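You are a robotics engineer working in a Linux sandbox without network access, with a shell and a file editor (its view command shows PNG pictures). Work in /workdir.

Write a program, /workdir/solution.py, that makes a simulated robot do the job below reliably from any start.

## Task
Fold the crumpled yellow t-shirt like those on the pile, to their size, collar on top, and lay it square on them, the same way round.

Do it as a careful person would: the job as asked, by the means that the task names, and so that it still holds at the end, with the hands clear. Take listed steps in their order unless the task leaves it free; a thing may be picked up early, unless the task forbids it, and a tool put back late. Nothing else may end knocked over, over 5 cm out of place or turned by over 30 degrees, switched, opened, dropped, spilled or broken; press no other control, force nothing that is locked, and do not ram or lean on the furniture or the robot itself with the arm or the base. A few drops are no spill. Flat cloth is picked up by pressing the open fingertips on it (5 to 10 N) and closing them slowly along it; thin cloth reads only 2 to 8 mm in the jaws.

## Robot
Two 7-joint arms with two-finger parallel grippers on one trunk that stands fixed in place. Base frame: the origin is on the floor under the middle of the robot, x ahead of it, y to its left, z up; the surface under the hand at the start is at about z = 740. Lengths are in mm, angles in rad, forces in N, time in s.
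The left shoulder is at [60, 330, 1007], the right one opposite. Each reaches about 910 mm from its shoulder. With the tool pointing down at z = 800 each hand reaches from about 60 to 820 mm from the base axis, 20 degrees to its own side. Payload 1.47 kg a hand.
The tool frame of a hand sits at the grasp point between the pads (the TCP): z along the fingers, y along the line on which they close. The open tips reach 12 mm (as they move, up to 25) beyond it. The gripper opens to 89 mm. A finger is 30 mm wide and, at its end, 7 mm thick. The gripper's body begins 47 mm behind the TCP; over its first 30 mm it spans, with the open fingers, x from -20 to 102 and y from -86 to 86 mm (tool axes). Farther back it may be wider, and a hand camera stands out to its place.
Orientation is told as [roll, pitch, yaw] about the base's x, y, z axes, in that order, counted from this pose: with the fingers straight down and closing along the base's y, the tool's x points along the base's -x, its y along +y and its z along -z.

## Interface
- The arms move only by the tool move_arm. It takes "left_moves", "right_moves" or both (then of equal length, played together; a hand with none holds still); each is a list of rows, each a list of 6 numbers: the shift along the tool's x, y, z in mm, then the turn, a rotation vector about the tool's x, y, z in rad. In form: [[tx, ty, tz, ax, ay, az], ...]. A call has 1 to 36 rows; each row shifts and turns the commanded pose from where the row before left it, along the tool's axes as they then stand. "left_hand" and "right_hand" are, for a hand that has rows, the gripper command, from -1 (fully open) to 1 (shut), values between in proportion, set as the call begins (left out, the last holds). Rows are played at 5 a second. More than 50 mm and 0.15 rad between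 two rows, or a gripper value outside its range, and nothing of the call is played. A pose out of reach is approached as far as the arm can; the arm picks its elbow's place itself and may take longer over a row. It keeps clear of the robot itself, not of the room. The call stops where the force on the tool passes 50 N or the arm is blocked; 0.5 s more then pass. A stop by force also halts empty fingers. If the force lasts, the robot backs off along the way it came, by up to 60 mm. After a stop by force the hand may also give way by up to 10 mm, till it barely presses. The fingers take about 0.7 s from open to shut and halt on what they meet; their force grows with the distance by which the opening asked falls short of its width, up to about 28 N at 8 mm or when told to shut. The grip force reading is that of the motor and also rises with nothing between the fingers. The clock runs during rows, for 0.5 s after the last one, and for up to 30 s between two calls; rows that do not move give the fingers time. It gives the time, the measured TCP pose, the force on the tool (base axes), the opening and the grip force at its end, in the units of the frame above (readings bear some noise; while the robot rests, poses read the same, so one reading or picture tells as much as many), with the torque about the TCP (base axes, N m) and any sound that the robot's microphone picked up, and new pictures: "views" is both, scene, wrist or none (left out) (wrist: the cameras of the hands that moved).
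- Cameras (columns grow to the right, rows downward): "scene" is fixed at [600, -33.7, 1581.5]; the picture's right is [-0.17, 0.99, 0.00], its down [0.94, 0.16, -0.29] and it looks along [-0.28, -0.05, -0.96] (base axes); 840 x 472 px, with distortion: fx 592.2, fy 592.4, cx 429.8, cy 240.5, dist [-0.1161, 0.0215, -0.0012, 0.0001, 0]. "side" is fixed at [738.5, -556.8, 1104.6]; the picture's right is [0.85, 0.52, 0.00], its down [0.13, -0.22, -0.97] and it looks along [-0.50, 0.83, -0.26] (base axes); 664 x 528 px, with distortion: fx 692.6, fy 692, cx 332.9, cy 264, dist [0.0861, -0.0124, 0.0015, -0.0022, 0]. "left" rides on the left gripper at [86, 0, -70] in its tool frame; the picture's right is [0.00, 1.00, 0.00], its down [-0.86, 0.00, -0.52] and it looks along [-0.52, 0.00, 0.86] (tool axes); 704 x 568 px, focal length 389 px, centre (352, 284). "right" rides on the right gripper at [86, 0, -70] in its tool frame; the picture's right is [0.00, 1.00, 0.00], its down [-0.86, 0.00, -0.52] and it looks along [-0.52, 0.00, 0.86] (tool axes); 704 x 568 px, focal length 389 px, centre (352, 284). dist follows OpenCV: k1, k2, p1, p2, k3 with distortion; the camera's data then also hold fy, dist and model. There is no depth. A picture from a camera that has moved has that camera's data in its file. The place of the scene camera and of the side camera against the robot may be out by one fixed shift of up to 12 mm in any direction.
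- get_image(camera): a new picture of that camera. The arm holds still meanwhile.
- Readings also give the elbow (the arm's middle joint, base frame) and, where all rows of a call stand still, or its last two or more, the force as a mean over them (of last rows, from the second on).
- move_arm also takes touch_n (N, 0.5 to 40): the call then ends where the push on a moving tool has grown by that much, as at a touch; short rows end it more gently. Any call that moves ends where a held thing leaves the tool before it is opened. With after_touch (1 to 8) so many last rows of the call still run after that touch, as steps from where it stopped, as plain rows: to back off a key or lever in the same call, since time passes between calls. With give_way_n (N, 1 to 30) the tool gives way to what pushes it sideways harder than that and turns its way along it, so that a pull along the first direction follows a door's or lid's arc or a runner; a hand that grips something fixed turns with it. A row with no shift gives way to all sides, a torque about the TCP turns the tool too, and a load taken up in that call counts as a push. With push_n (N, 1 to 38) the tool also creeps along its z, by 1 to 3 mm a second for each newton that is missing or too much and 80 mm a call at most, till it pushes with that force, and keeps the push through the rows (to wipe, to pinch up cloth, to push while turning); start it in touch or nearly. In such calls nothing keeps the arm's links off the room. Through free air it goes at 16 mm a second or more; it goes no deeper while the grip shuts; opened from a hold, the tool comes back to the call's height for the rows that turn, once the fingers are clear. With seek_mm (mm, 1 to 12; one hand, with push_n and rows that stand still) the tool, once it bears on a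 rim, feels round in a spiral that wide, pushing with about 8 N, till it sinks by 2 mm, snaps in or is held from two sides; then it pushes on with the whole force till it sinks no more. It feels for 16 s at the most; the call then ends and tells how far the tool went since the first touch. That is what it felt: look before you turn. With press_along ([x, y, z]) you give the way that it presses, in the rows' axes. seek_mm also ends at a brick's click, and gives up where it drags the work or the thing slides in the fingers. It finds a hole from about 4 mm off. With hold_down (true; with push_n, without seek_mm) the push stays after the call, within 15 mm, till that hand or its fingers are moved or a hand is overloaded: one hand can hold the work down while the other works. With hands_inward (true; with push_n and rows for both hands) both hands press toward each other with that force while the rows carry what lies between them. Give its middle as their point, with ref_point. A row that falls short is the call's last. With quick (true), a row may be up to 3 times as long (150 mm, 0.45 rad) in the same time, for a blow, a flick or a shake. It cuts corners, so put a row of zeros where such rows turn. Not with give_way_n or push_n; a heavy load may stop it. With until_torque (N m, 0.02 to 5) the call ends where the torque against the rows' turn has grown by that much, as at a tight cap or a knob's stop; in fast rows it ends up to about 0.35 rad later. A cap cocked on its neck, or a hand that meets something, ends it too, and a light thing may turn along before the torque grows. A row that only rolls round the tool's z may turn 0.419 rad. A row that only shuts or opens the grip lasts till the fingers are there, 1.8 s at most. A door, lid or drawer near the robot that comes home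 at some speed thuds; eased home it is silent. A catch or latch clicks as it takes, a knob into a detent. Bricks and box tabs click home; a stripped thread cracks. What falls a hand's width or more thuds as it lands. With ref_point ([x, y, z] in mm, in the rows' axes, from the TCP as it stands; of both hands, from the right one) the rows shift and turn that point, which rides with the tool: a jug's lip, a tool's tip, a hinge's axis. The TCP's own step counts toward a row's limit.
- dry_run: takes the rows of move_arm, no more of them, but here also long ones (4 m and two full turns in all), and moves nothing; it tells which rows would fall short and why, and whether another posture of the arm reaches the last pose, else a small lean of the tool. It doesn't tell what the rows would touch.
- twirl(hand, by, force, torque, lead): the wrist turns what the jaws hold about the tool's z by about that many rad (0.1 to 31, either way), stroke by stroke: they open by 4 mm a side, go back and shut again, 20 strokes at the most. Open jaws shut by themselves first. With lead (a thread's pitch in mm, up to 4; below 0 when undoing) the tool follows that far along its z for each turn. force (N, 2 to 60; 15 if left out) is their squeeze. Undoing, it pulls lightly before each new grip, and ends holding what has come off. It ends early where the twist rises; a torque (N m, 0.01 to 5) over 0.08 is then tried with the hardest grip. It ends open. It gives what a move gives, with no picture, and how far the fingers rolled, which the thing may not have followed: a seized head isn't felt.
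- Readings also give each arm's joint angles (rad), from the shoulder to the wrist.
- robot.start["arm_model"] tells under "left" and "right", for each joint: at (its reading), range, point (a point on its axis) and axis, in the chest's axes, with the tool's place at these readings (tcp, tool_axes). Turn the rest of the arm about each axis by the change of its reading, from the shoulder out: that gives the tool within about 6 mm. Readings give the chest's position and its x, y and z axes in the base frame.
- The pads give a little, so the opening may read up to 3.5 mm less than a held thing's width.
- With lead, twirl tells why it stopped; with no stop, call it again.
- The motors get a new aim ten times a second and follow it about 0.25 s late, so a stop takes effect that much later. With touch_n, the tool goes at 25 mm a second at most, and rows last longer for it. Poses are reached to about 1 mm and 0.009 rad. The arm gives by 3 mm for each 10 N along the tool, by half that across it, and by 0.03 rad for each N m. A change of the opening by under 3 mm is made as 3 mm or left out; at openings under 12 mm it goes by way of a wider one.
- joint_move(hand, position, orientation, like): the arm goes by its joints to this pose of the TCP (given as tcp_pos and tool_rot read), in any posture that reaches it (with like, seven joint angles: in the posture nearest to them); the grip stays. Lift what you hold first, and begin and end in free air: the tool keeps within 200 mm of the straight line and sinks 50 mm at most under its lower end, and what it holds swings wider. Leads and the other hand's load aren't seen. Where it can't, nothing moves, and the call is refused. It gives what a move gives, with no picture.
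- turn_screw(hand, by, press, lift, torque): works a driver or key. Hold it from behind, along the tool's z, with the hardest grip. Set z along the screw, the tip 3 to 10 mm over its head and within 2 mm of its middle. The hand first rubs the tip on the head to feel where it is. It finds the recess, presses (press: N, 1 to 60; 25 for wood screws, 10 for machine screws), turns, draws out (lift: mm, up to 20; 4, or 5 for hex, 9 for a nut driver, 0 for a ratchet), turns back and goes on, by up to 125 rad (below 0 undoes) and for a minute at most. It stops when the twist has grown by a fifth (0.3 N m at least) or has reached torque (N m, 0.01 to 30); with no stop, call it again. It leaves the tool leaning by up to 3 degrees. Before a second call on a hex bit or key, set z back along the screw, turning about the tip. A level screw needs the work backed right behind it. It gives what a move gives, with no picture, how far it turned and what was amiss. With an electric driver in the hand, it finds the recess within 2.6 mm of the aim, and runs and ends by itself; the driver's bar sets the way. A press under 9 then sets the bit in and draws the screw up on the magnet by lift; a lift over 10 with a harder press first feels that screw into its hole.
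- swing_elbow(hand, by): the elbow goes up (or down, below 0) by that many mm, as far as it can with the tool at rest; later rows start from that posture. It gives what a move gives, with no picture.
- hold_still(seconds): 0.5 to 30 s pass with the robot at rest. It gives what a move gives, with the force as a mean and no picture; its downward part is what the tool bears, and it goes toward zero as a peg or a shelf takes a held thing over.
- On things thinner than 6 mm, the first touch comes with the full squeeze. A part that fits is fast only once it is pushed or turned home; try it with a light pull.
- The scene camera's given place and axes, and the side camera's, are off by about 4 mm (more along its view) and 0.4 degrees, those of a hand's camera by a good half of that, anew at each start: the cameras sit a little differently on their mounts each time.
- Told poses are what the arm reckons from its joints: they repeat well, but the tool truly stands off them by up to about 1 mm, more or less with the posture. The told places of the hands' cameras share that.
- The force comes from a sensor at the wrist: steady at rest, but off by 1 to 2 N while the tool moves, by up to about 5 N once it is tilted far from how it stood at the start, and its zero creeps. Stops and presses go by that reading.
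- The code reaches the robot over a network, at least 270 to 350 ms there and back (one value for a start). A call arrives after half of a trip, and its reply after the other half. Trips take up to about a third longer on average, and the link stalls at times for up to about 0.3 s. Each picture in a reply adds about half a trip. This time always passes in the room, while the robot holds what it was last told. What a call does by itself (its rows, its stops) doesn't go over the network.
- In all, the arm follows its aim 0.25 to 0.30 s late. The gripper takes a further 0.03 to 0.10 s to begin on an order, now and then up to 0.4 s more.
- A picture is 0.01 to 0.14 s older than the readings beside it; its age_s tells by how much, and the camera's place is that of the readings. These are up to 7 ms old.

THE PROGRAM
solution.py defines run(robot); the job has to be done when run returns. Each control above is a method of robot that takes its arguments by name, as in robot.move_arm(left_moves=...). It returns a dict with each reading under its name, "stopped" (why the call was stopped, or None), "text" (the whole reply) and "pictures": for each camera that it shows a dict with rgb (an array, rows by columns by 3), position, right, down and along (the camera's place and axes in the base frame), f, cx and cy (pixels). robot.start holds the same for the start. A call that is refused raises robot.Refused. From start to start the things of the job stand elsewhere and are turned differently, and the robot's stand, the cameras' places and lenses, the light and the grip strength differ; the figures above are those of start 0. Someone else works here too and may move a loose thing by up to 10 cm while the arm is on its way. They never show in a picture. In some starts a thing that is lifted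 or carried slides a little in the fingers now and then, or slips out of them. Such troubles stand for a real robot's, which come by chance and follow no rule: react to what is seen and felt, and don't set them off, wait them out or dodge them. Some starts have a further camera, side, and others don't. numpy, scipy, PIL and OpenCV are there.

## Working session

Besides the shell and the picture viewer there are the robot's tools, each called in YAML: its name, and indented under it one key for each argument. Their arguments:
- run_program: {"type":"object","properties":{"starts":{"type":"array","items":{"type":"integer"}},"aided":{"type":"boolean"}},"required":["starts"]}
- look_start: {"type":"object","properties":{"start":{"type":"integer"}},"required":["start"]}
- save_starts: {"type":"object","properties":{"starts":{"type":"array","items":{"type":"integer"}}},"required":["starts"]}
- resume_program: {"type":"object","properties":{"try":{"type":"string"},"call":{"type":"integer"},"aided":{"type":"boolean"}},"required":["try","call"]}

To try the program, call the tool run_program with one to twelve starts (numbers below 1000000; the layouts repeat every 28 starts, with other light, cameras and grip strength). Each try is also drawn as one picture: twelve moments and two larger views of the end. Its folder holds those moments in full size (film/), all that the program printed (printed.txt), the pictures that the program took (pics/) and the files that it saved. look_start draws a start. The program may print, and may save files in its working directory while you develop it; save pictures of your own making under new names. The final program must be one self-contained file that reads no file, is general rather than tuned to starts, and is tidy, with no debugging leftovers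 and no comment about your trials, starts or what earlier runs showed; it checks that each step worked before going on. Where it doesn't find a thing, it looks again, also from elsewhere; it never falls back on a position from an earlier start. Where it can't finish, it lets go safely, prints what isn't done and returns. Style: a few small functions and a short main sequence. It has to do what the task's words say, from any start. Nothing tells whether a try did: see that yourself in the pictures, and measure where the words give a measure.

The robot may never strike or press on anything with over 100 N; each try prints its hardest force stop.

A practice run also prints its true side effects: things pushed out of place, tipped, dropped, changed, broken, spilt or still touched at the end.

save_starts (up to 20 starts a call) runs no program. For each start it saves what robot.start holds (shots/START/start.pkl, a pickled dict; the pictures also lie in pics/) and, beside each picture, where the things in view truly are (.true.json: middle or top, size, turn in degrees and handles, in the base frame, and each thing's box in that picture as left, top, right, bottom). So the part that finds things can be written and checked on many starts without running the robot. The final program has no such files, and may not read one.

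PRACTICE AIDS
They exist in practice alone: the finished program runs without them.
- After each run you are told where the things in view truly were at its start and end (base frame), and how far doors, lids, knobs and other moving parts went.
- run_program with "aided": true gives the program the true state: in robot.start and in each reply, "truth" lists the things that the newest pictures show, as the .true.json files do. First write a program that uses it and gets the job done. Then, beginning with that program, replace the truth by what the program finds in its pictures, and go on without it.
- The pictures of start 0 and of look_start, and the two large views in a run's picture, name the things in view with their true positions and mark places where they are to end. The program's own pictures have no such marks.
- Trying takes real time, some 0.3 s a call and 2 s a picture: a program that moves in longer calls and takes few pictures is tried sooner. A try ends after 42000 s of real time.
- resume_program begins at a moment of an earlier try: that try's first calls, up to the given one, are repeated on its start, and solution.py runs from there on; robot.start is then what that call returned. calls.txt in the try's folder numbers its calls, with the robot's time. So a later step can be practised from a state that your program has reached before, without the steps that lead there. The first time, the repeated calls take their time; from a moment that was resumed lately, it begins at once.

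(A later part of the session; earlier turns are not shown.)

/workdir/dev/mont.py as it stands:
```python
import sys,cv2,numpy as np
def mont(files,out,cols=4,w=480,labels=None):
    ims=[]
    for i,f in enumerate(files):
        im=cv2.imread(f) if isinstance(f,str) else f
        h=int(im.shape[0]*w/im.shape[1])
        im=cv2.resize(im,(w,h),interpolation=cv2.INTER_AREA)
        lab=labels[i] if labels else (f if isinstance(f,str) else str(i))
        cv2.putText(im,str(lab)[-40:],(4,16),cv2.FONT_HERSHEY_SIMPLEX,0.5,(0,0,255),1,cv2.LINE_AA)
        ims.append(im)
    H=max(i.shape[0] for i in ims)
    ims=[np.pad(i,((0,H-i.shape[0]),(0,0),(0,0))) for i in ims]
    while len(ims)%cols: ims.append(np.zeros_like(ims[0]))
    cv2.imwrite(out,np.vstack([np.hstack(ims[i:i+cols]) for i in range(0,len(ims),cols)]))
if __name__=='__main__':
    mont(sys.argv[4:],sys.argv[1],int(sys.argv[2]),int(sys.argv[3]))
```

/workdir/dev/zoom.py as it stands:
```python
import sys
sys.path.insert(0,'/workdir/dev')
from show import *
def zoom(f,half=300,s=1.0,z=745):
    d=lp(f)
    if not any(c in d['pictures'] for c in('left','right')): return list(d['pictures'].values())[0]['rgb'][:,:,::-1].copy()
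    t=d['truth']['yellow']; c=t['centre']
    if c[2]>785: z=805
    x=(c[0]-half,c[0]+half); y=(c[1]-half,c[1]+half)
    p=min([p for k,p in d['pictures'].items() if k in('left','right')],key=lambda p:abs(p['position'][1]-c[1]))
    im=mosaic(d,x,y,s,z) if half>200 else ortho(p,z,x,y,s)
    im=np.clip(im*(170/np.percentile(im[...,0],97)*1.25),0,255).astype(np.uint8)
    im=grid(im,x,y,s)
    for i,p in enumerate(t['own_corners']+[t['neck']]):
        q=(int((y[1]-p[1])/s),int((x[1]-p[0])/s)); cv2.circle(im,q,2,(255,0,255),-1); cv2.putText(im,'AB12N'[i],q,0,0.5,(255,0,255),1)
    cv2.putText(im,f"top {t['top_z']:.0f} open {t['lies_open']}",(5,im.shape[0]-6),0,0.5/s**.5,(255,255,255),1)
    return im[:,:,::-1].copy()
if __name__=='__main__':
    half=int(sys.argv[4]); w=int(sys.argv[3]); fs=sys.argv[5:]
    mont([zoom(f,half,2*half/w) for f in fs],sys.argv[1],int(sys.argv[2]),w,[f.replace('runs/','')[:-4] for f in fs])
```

View /tmp/a.png

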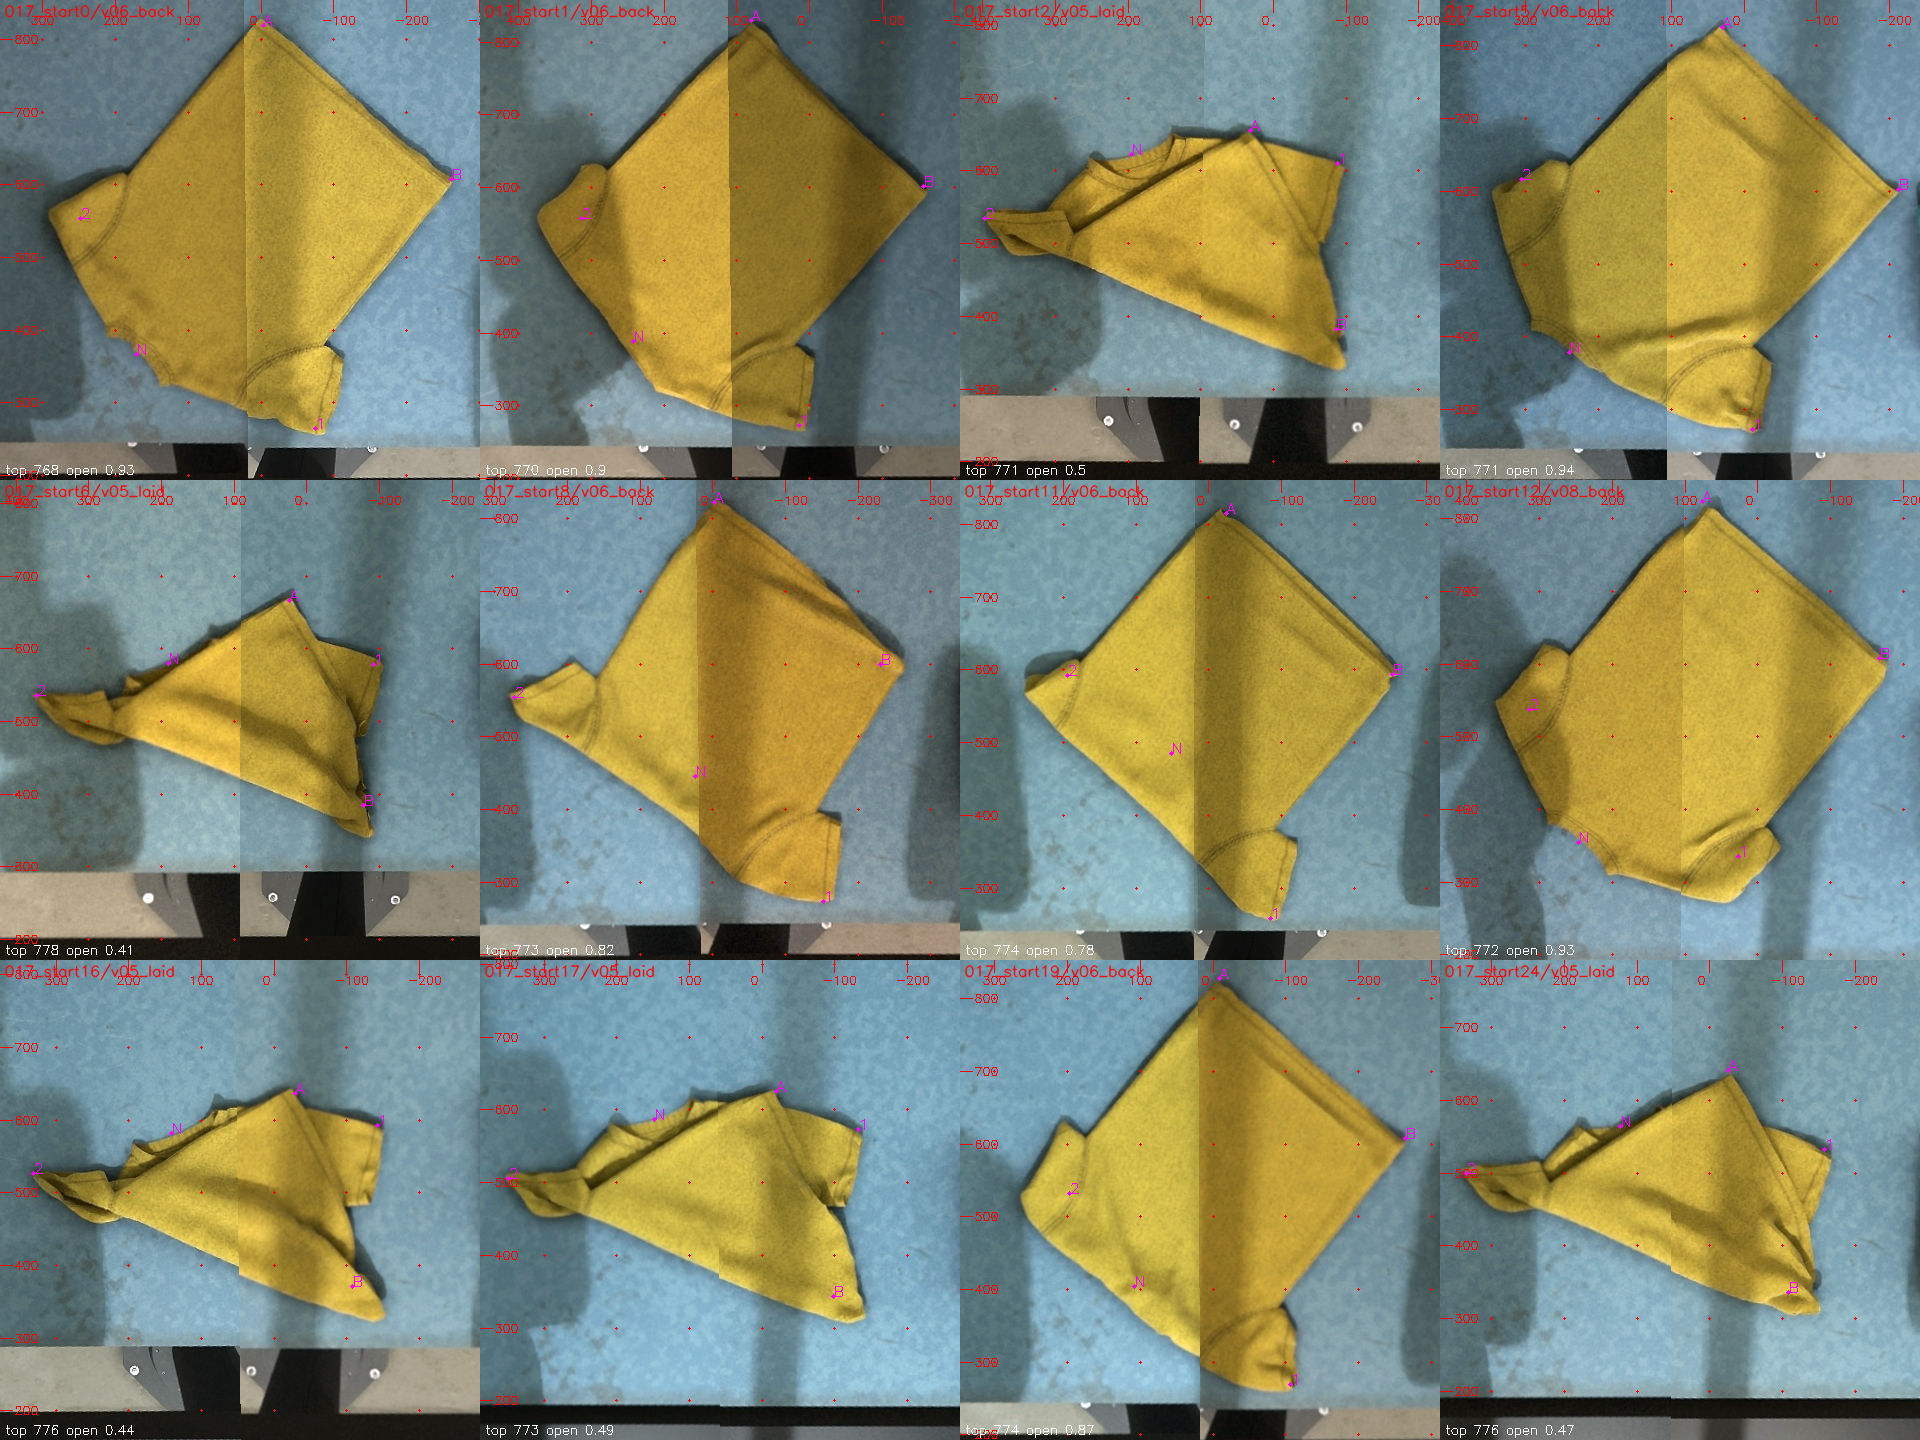

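```bash
cd /workdir; for s in 0 1 2 5 6 8 11 12 16 17 19 24; do echo $s $(grep -E "^(variant|hem|width|body)" runs/017_start$s/log.txt | sed -E "s/([0-9]\.[0-9]{2})[0-9]+/\1/g; s/ +/ /g; s/'//g" | tr '\n' ' ' | cut -c1-330); done;  python3 dev/zoom.py /tmp/a.png 6 320 330 $(for s in 0 1 2 5 6 8 11 12 16 17 19 24; do ls runs/017_start$s/*laid.pkl | head -1; done 2>/dev/null); python3 dev/show.py /tmp/b.png 4 480 runs/017_start*/*_up.pkl runs/017_start{0,1,8,11}/*_up2.pkl; ls runs/017_start*/*_up.pkl
```

```text
0 variant {high: 350, over: 60, AS: -0.72, single: True} width 514.97 hem [305.93 254.11 -0.88] 4.24 body [358.06 176.94 -0.72] 2.66 6.32 body [353.59 161.98 -0.71] 5.65 5.45 body [364.99 171.86 -0.74] 2.45 7.80
1 variant {high: 385, over: 40, AS: -0.72, single: False} width 519.42 hem [314.32 303.25 -0.78] 4.60 body [356.20 271.70 -0.71] 16.22 6.11
2 variant {high: 335, over: 140, AS: -0.37, single: True} width 488.74 hem [ 399.95 -196.22 1.03] 4.68 width 503.74 hem [849.15 -54.54 2.75] 8.90
5 variant {high: 350, over: 60, AS: -0.72, single: False} width 507.06 hem [339.03 312.95 -0.85] 4.20 body [369.20 241.75 -0.76] 5.42 5.52 body [361.79 230.10 -0.72] 7.91 6.90 body [379.17 238.66 -0.73] 3.18 14.82
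6 variant {high: 385, over: 40, AS: -0.37, single: True} width 510.14 hem [ 460.66 -215.24 1.20] 4.10 width 488.49 hem [875.82 -51.82 -3.50] 6.99
8 variant {high: 335, over: 140, AS: -0.72, single: False} width 482.46 hem [347.63 261.76 -0.97] 5.81 body [ 2.86e+02 -3.62e+01 -1.08e-01] 24.45 30.96
11 variant {high: 350, over: 60, AS: -0.72, single: True} width 510.56 hem [312.46 242.16 -0.87] 3.72 body [404.53 105.73 -0.67] 11.31 41.93
12 variant {high: 385, over: 40, AS: -0.72, single: False} width 505.62 hem [ 322.88 -141.07 0.80 ] 3.64 width 534.09 hem [328.85 289.38 -0.73] 3.26 body [347.19 250.38 -0.71 ] 1.89 6.70 body [356.60 251.12 -0.72] 2.17 12.67 body [356.29 242.07 -0.66] 3.10 18.34
16 variant {high: 335, over: 140, AS: -0.37, single: True} width 497.04 hem [ 429.45 -254.45 1.11 ] 4.29 width 477.70 hem [ 845.71 -110.41 2.73 ] 6.85
17 variant {high: 350, over: 60, AS: -0.37, single: False} width 500.26 hem [ 391.56 -251.21 1.11] 3.34 width 495.13 hem [831.51 -78.81 2.72] 7.65
19 variant {high: 385, over: 40, AS: -0.37, single: True} width 502.48 hem [271.05 134.65 -0.45] 3.16 body [368.18 131.56 -0.65] 9.38 19.53 body [352.73 122.92 -0.59] 11.07 11.84 body [354.60 107.24 -0.59] 10.38 13.43
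24 variant {high: 335, over: 140, AS: -0.37, single: False} width 504.37 hem [661.86 293.65 -1.98 ] 3.68 width 493.91 hem [ 811.54 -124.34 2.71] 7.64
runs/017_start0/v04_up.pkl
runs/017_start1/v04_up.pkl
runs/017_start11/v04_up.pkl
runs/017_start12/v06_up.pkl
runs/017_start19/v04_up.pkl
runs/017_start5/v04_up.pkl
runs/017_start8/v04_up.pkl
```

View /tmp/a.png

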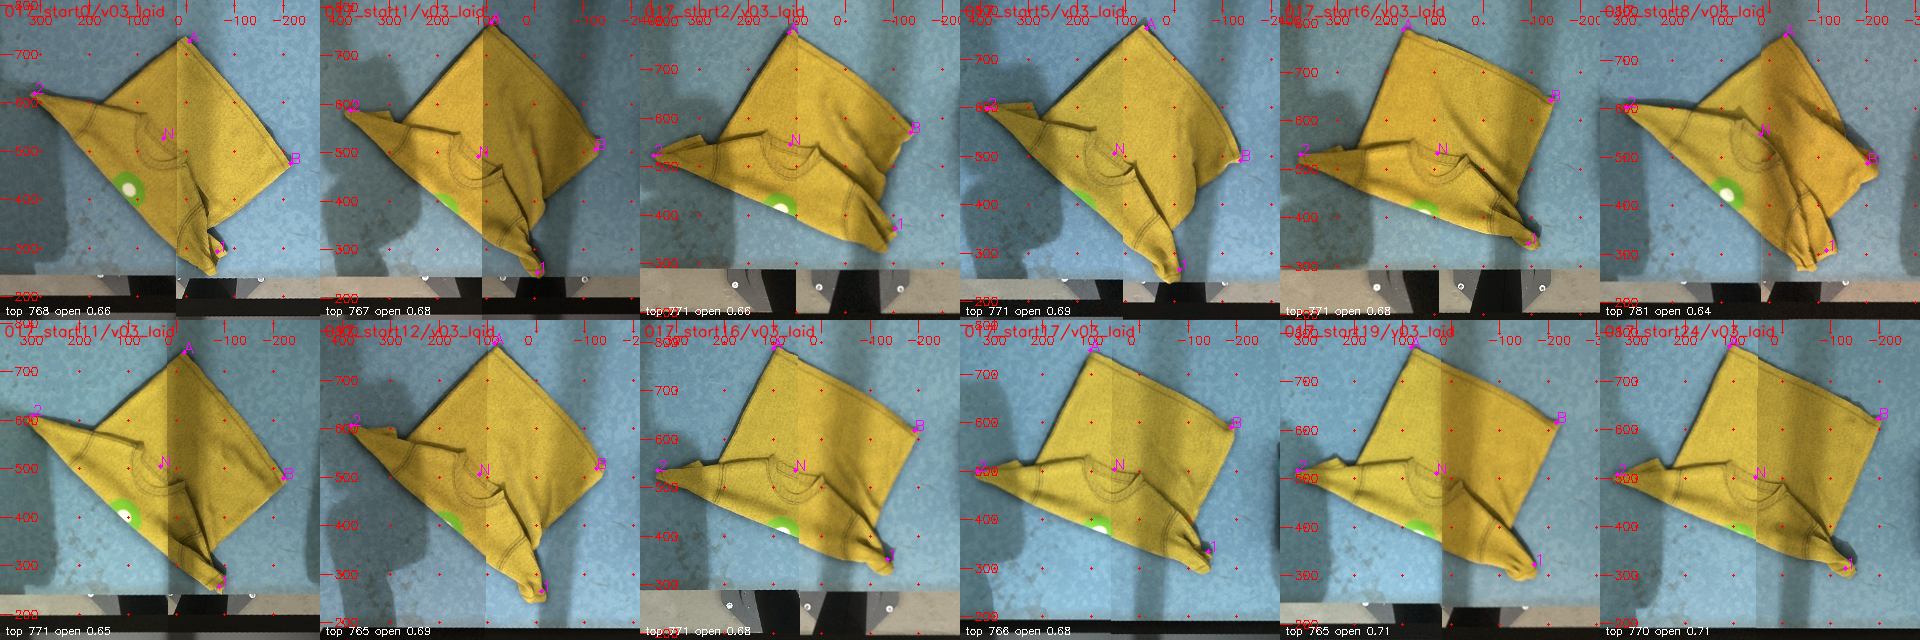

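View /tmp/b.png

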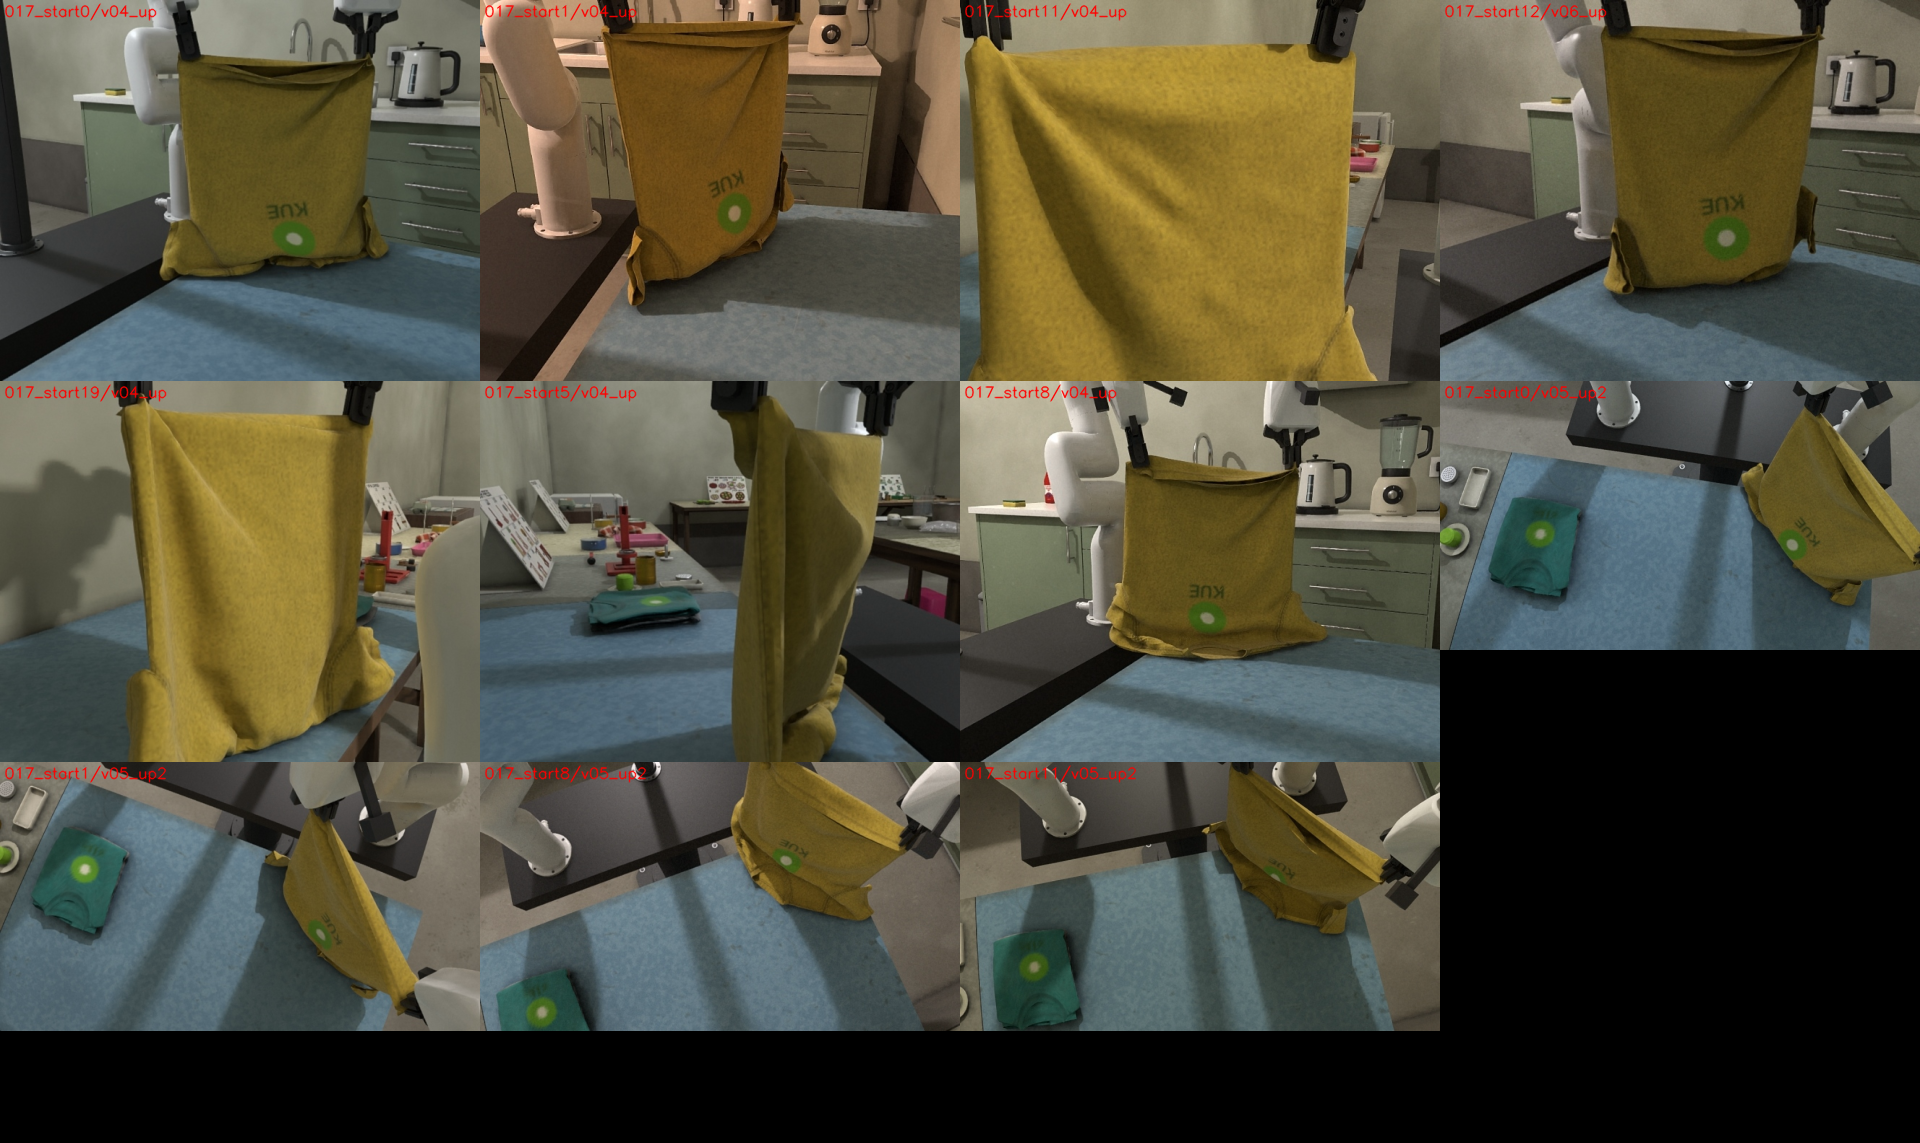

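```bash
cd /workdir; python3 dev/zoom.py /tmp/a.png 6 320 290 runs/017_start0/*{fold,packet,spine}.pkl $(ls runs/017_start0/*end.pkl) runs/017_start12/*{fold,packet,spine}.pkl $(ls runs/017_start12/*end.pkl) runs/017_start19/*{fold,packet,spine}.pkl $(ls runs/017_start19/*end.pkl) runs/017_start5/*fold.pkl; for s in 5 19; do grep -B9 missed runs/017_start$s/log.txt | grep -E "^\[" | tail -8 | cut -c1-220; done; grep -E "shut" runs/017_start{0,12}/log.txt | cut -c6-220
```

```text
[45] to pinch t=143.2 real=1712 | l [768, -7, 752] [-0.74, 0.28, 0.0] F[-0.4, -0.4, 2.4] o36.0 | r [660, -126, 755] [0.83, 0.5, 0.0] F[-0.5, -0.2, -0.4] o35.6
[46] press t=144.7 real=1723 | l [766, -7, 748] [-0.74, 0.29, -0.01] F[-1.4, 0.3, 5.9] o36.0 | r [662, -124, 748] [0.83, 0.5, 0.0] F[-1.5, -0.8, 6.1] o36.0
[47] shut t=146.2 real=1738 | l [767, -8, 747] [-0.74, 0.28, -0.0] F[-1.3, 0.1, 5.4] o0.0 | r [663, -121, 748] [0.83, 0.51, 0.0] F[-1.8, 0.8, 6.4] o3.2
[48] to pinch t=147.4 real=1753 | l [768, -7, 752] [-0.74, 0.28, 0.0] F[-0.2, -0.6, 0.4] o48.4
[49] press t=148.9 real=1768 | l [769, -8, 748] [-0.74, 0.28, -0.01] F[-1.4, 0.9, 6.4] o48.4
[50] shut t=150.3 real=1783 | l [770, -10, 749] [-0.73, 0.29, -0.0] F[-1.2, -0.3, 7.1] o0.0
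[40] to pinch t=130.9 real=1567 | l [290, -86, 749] [-0.6, 0.1, 0.0] F[-0.2, 0.8, 0.0] o31.9 | r [644, -254, 748] [0.97, 0.0, 0.0] F[-0.4, 0.3, -0.3] o31.9
[41] press t=132.5 real=1582 | l [290, -88, 743] [-0.6, 0.1, 0.0] F[-0.7, 1.8, 7.6] o32.4 | r [645, -254, 742] [0.98, 0.0, 0.0] F[-0.5, 0.0, 2.4] o31.9
[42] press t=134.0 real=1598 | l [290, -88, 743] [-0.6, 0.1, 0.0] F[-0.5, 1.1, 5.9] o32.4 | r [645, -254, 742] [0.98, 0.0, 0.0] F[-1.2, -0.2, 5.3] o32.4
[43] shut t=139.9 real=1681 | l [291, -88, 743] [-0.6, 0.1, 0.0] F[-0.2, 0.9, 5.4] o2.9 | r [646, -253, 742] [0.98, -0.0, -0.0] F[-1.0, 1.4, 5.9] o0.0
[51] to pinch t=160.6 real=1821 | l [774, -82, 755] [-0.6, 0.45, 0.0] F[0.4, 1.1, 1.3] o36.4 | r [683, -215, 755] [0.97, 0.5, 0.0] F[1.5, 0.6, 0.2] o35.5
[52] press t=162.1 real=1831 | l [774, -85, 749] [-0.6, 0.45, 0.0] F[-0.9, 1.2, 4.1] o36.4 | r [686, -211, 749] [0.98, 0.51, -0.0] F[1.3, 0.4, 2.7] o35.5
[53] press t=163.6 real=1843 | l [774, -85, 750] [-0.6, 0.46, 0.0] F[-1.2, 0.9, 5.2] o36.8 | r [687, -210, 749] [0.98, 0.51, -0.0] F[0.1, -0.3, 7.1] o36.0
[54] shut t=169.5 real=1897 | l [775, -87, 750] [-0.6, 0.46, 0.0] F[-1.2, 0.5, 7.3] o7.2 | r [689, -208, 749] [0.97, 0.51, -0.01] F[0.8, 0.9, 7.5] o0.0
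017_start0/log.txt:[6] shut t=22.1 real=220 | l [536, 121, 742] [1.71, -0.01, -0.0] F[-0.9, 0.4, 7.3] o3.9
017_start0/log.txt:[14] shut t=45.0 real=608 | r [597, -6, 743] [1.23, 0.25, -0.0] F[-0.8, -0.2, 5.7] o4.4
017_start0/log.txt:[24] shut t=83.1 real=1114 | l [706, -4, 743] [-0.88, 0.1, -0.0] F[-0.8, 0.4, 5.9] o3.6 | r [482, -187, 745] [0.69, 0.2, 0.0] F[0.4, -0.1, 5.5] o6.0
017_start0/log.txt:[34] shut t=114.4 real=1509 | l [556, 268, 745] [-0.73, 0.11, 0.0] F[-1.2, -0.5, 6.5] o4.7 | r [799, -9, 747] [0.84, 0.38, -0.0] F[-0.2, -0.3, 6.8] o4.4
017_start0/log.txt:[42] shut t=139.4 real=1742 | l [288, -78, 743] [-0.71, 0.1, -0.0] F[0.9, 0.0, 5.9] o4.7 | r [601, -246, 742] [0.86, -0.0, -0.0] F[0.6, 0.2, 5.9] o3.1
017_start0/log.txt:[49] shut t=161.8 real=1900 | l [754, -76, 749] [-0.74, 0.36, -0.0] F[-1.3, 0.3, 7.0] o3.1 | r [647, -189, 749] [0.83, 0.5, 0.0] F[-1.2, 0.0, 7.6] o6.0
017_start0/log.txt:[56] shut t=185.4 real=2080 | r [504, 36, 748] [-0.75, -0.0, 0.0] F[-0.4, 0.4, 8.1] o8.8
017_start12/log.txt:[7] shut t=24.9 real=235 | l [450, 171, 742] [1.8, 0.0, -0.0] F[0.4, 0.0, 5.5] o4.8
017_start12/log.txt:[15] shut t=48.3 real=638 | r [620, 76, 744] [1.31, 0.25, -0.0] F[-2.2, -0.7, 6.1] o4.4
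017_start12/log.txt:[26] shut t=86.8 real=1050 | l [595, 373, 739] [1.12, 0.0, 0.0] F[0.0, -1.6, 7.8] o4.0
017_start12/log.txt:[33] shut t=113.4 real=1465 | r [525, 152, 744] [0.68, 0.25, 0.0] F[-0.3, 0.2, 6.5] o5.6
017_start12/log.txt:[43] shut t=151.0 real=1815 | l [763, 95, 743] [-0.73, 0.1, 0.0] F[-1.2, -0.4, 5.4] o3.6 | r [566, -122, 745] [0.84, 0.21, 0.0] F[-1.2, 0.1, 6.4] o6.8
017_start12/log.txt:[53] shut t=179.0 real=1981 | l [545, 337, 744] [-0.71, 0.1, -0.0] F[-0.3, 0.3, 6.2] o4.0 | r [787, 70, 750] [0.86, 0.51, -0.0] F[-0.8, 0.0, 5.8] o3.2
017_start12/log.txt:[62] shut t=201.8 real=2111 | l [310, 39, 743] [-0.72, 0.1, 0.0] F[0.2, 1.1, 6.3] o4.4 | r [601, -158, 742] [0.85, 0.0, 0.0] F[-0.7, -0.3, 6.3] o4.0
017_start12/log.txt:[70] shut t=221.4 real=2319 | l [769, 21, 744] [-0.66, 0.21, -0.0] F[-1.4, 0.1, 7.4] o2.4 | r [665, -97, 750] [0.91, 0.51, -0.0] F[-2.5, 0.8, 8.2] o4.0
017_start12/log.txt:[79] shut t=253.0 real=2691 | l [553, 150, 752] [-2.24, 0.59, 0.01] F[-0.6, 1.3, 8.3] o4.8 | r [470, 50, 747] [-2.1, -0.11, 0.0] F[1.1, -0.1, 5.9] o8.4
```

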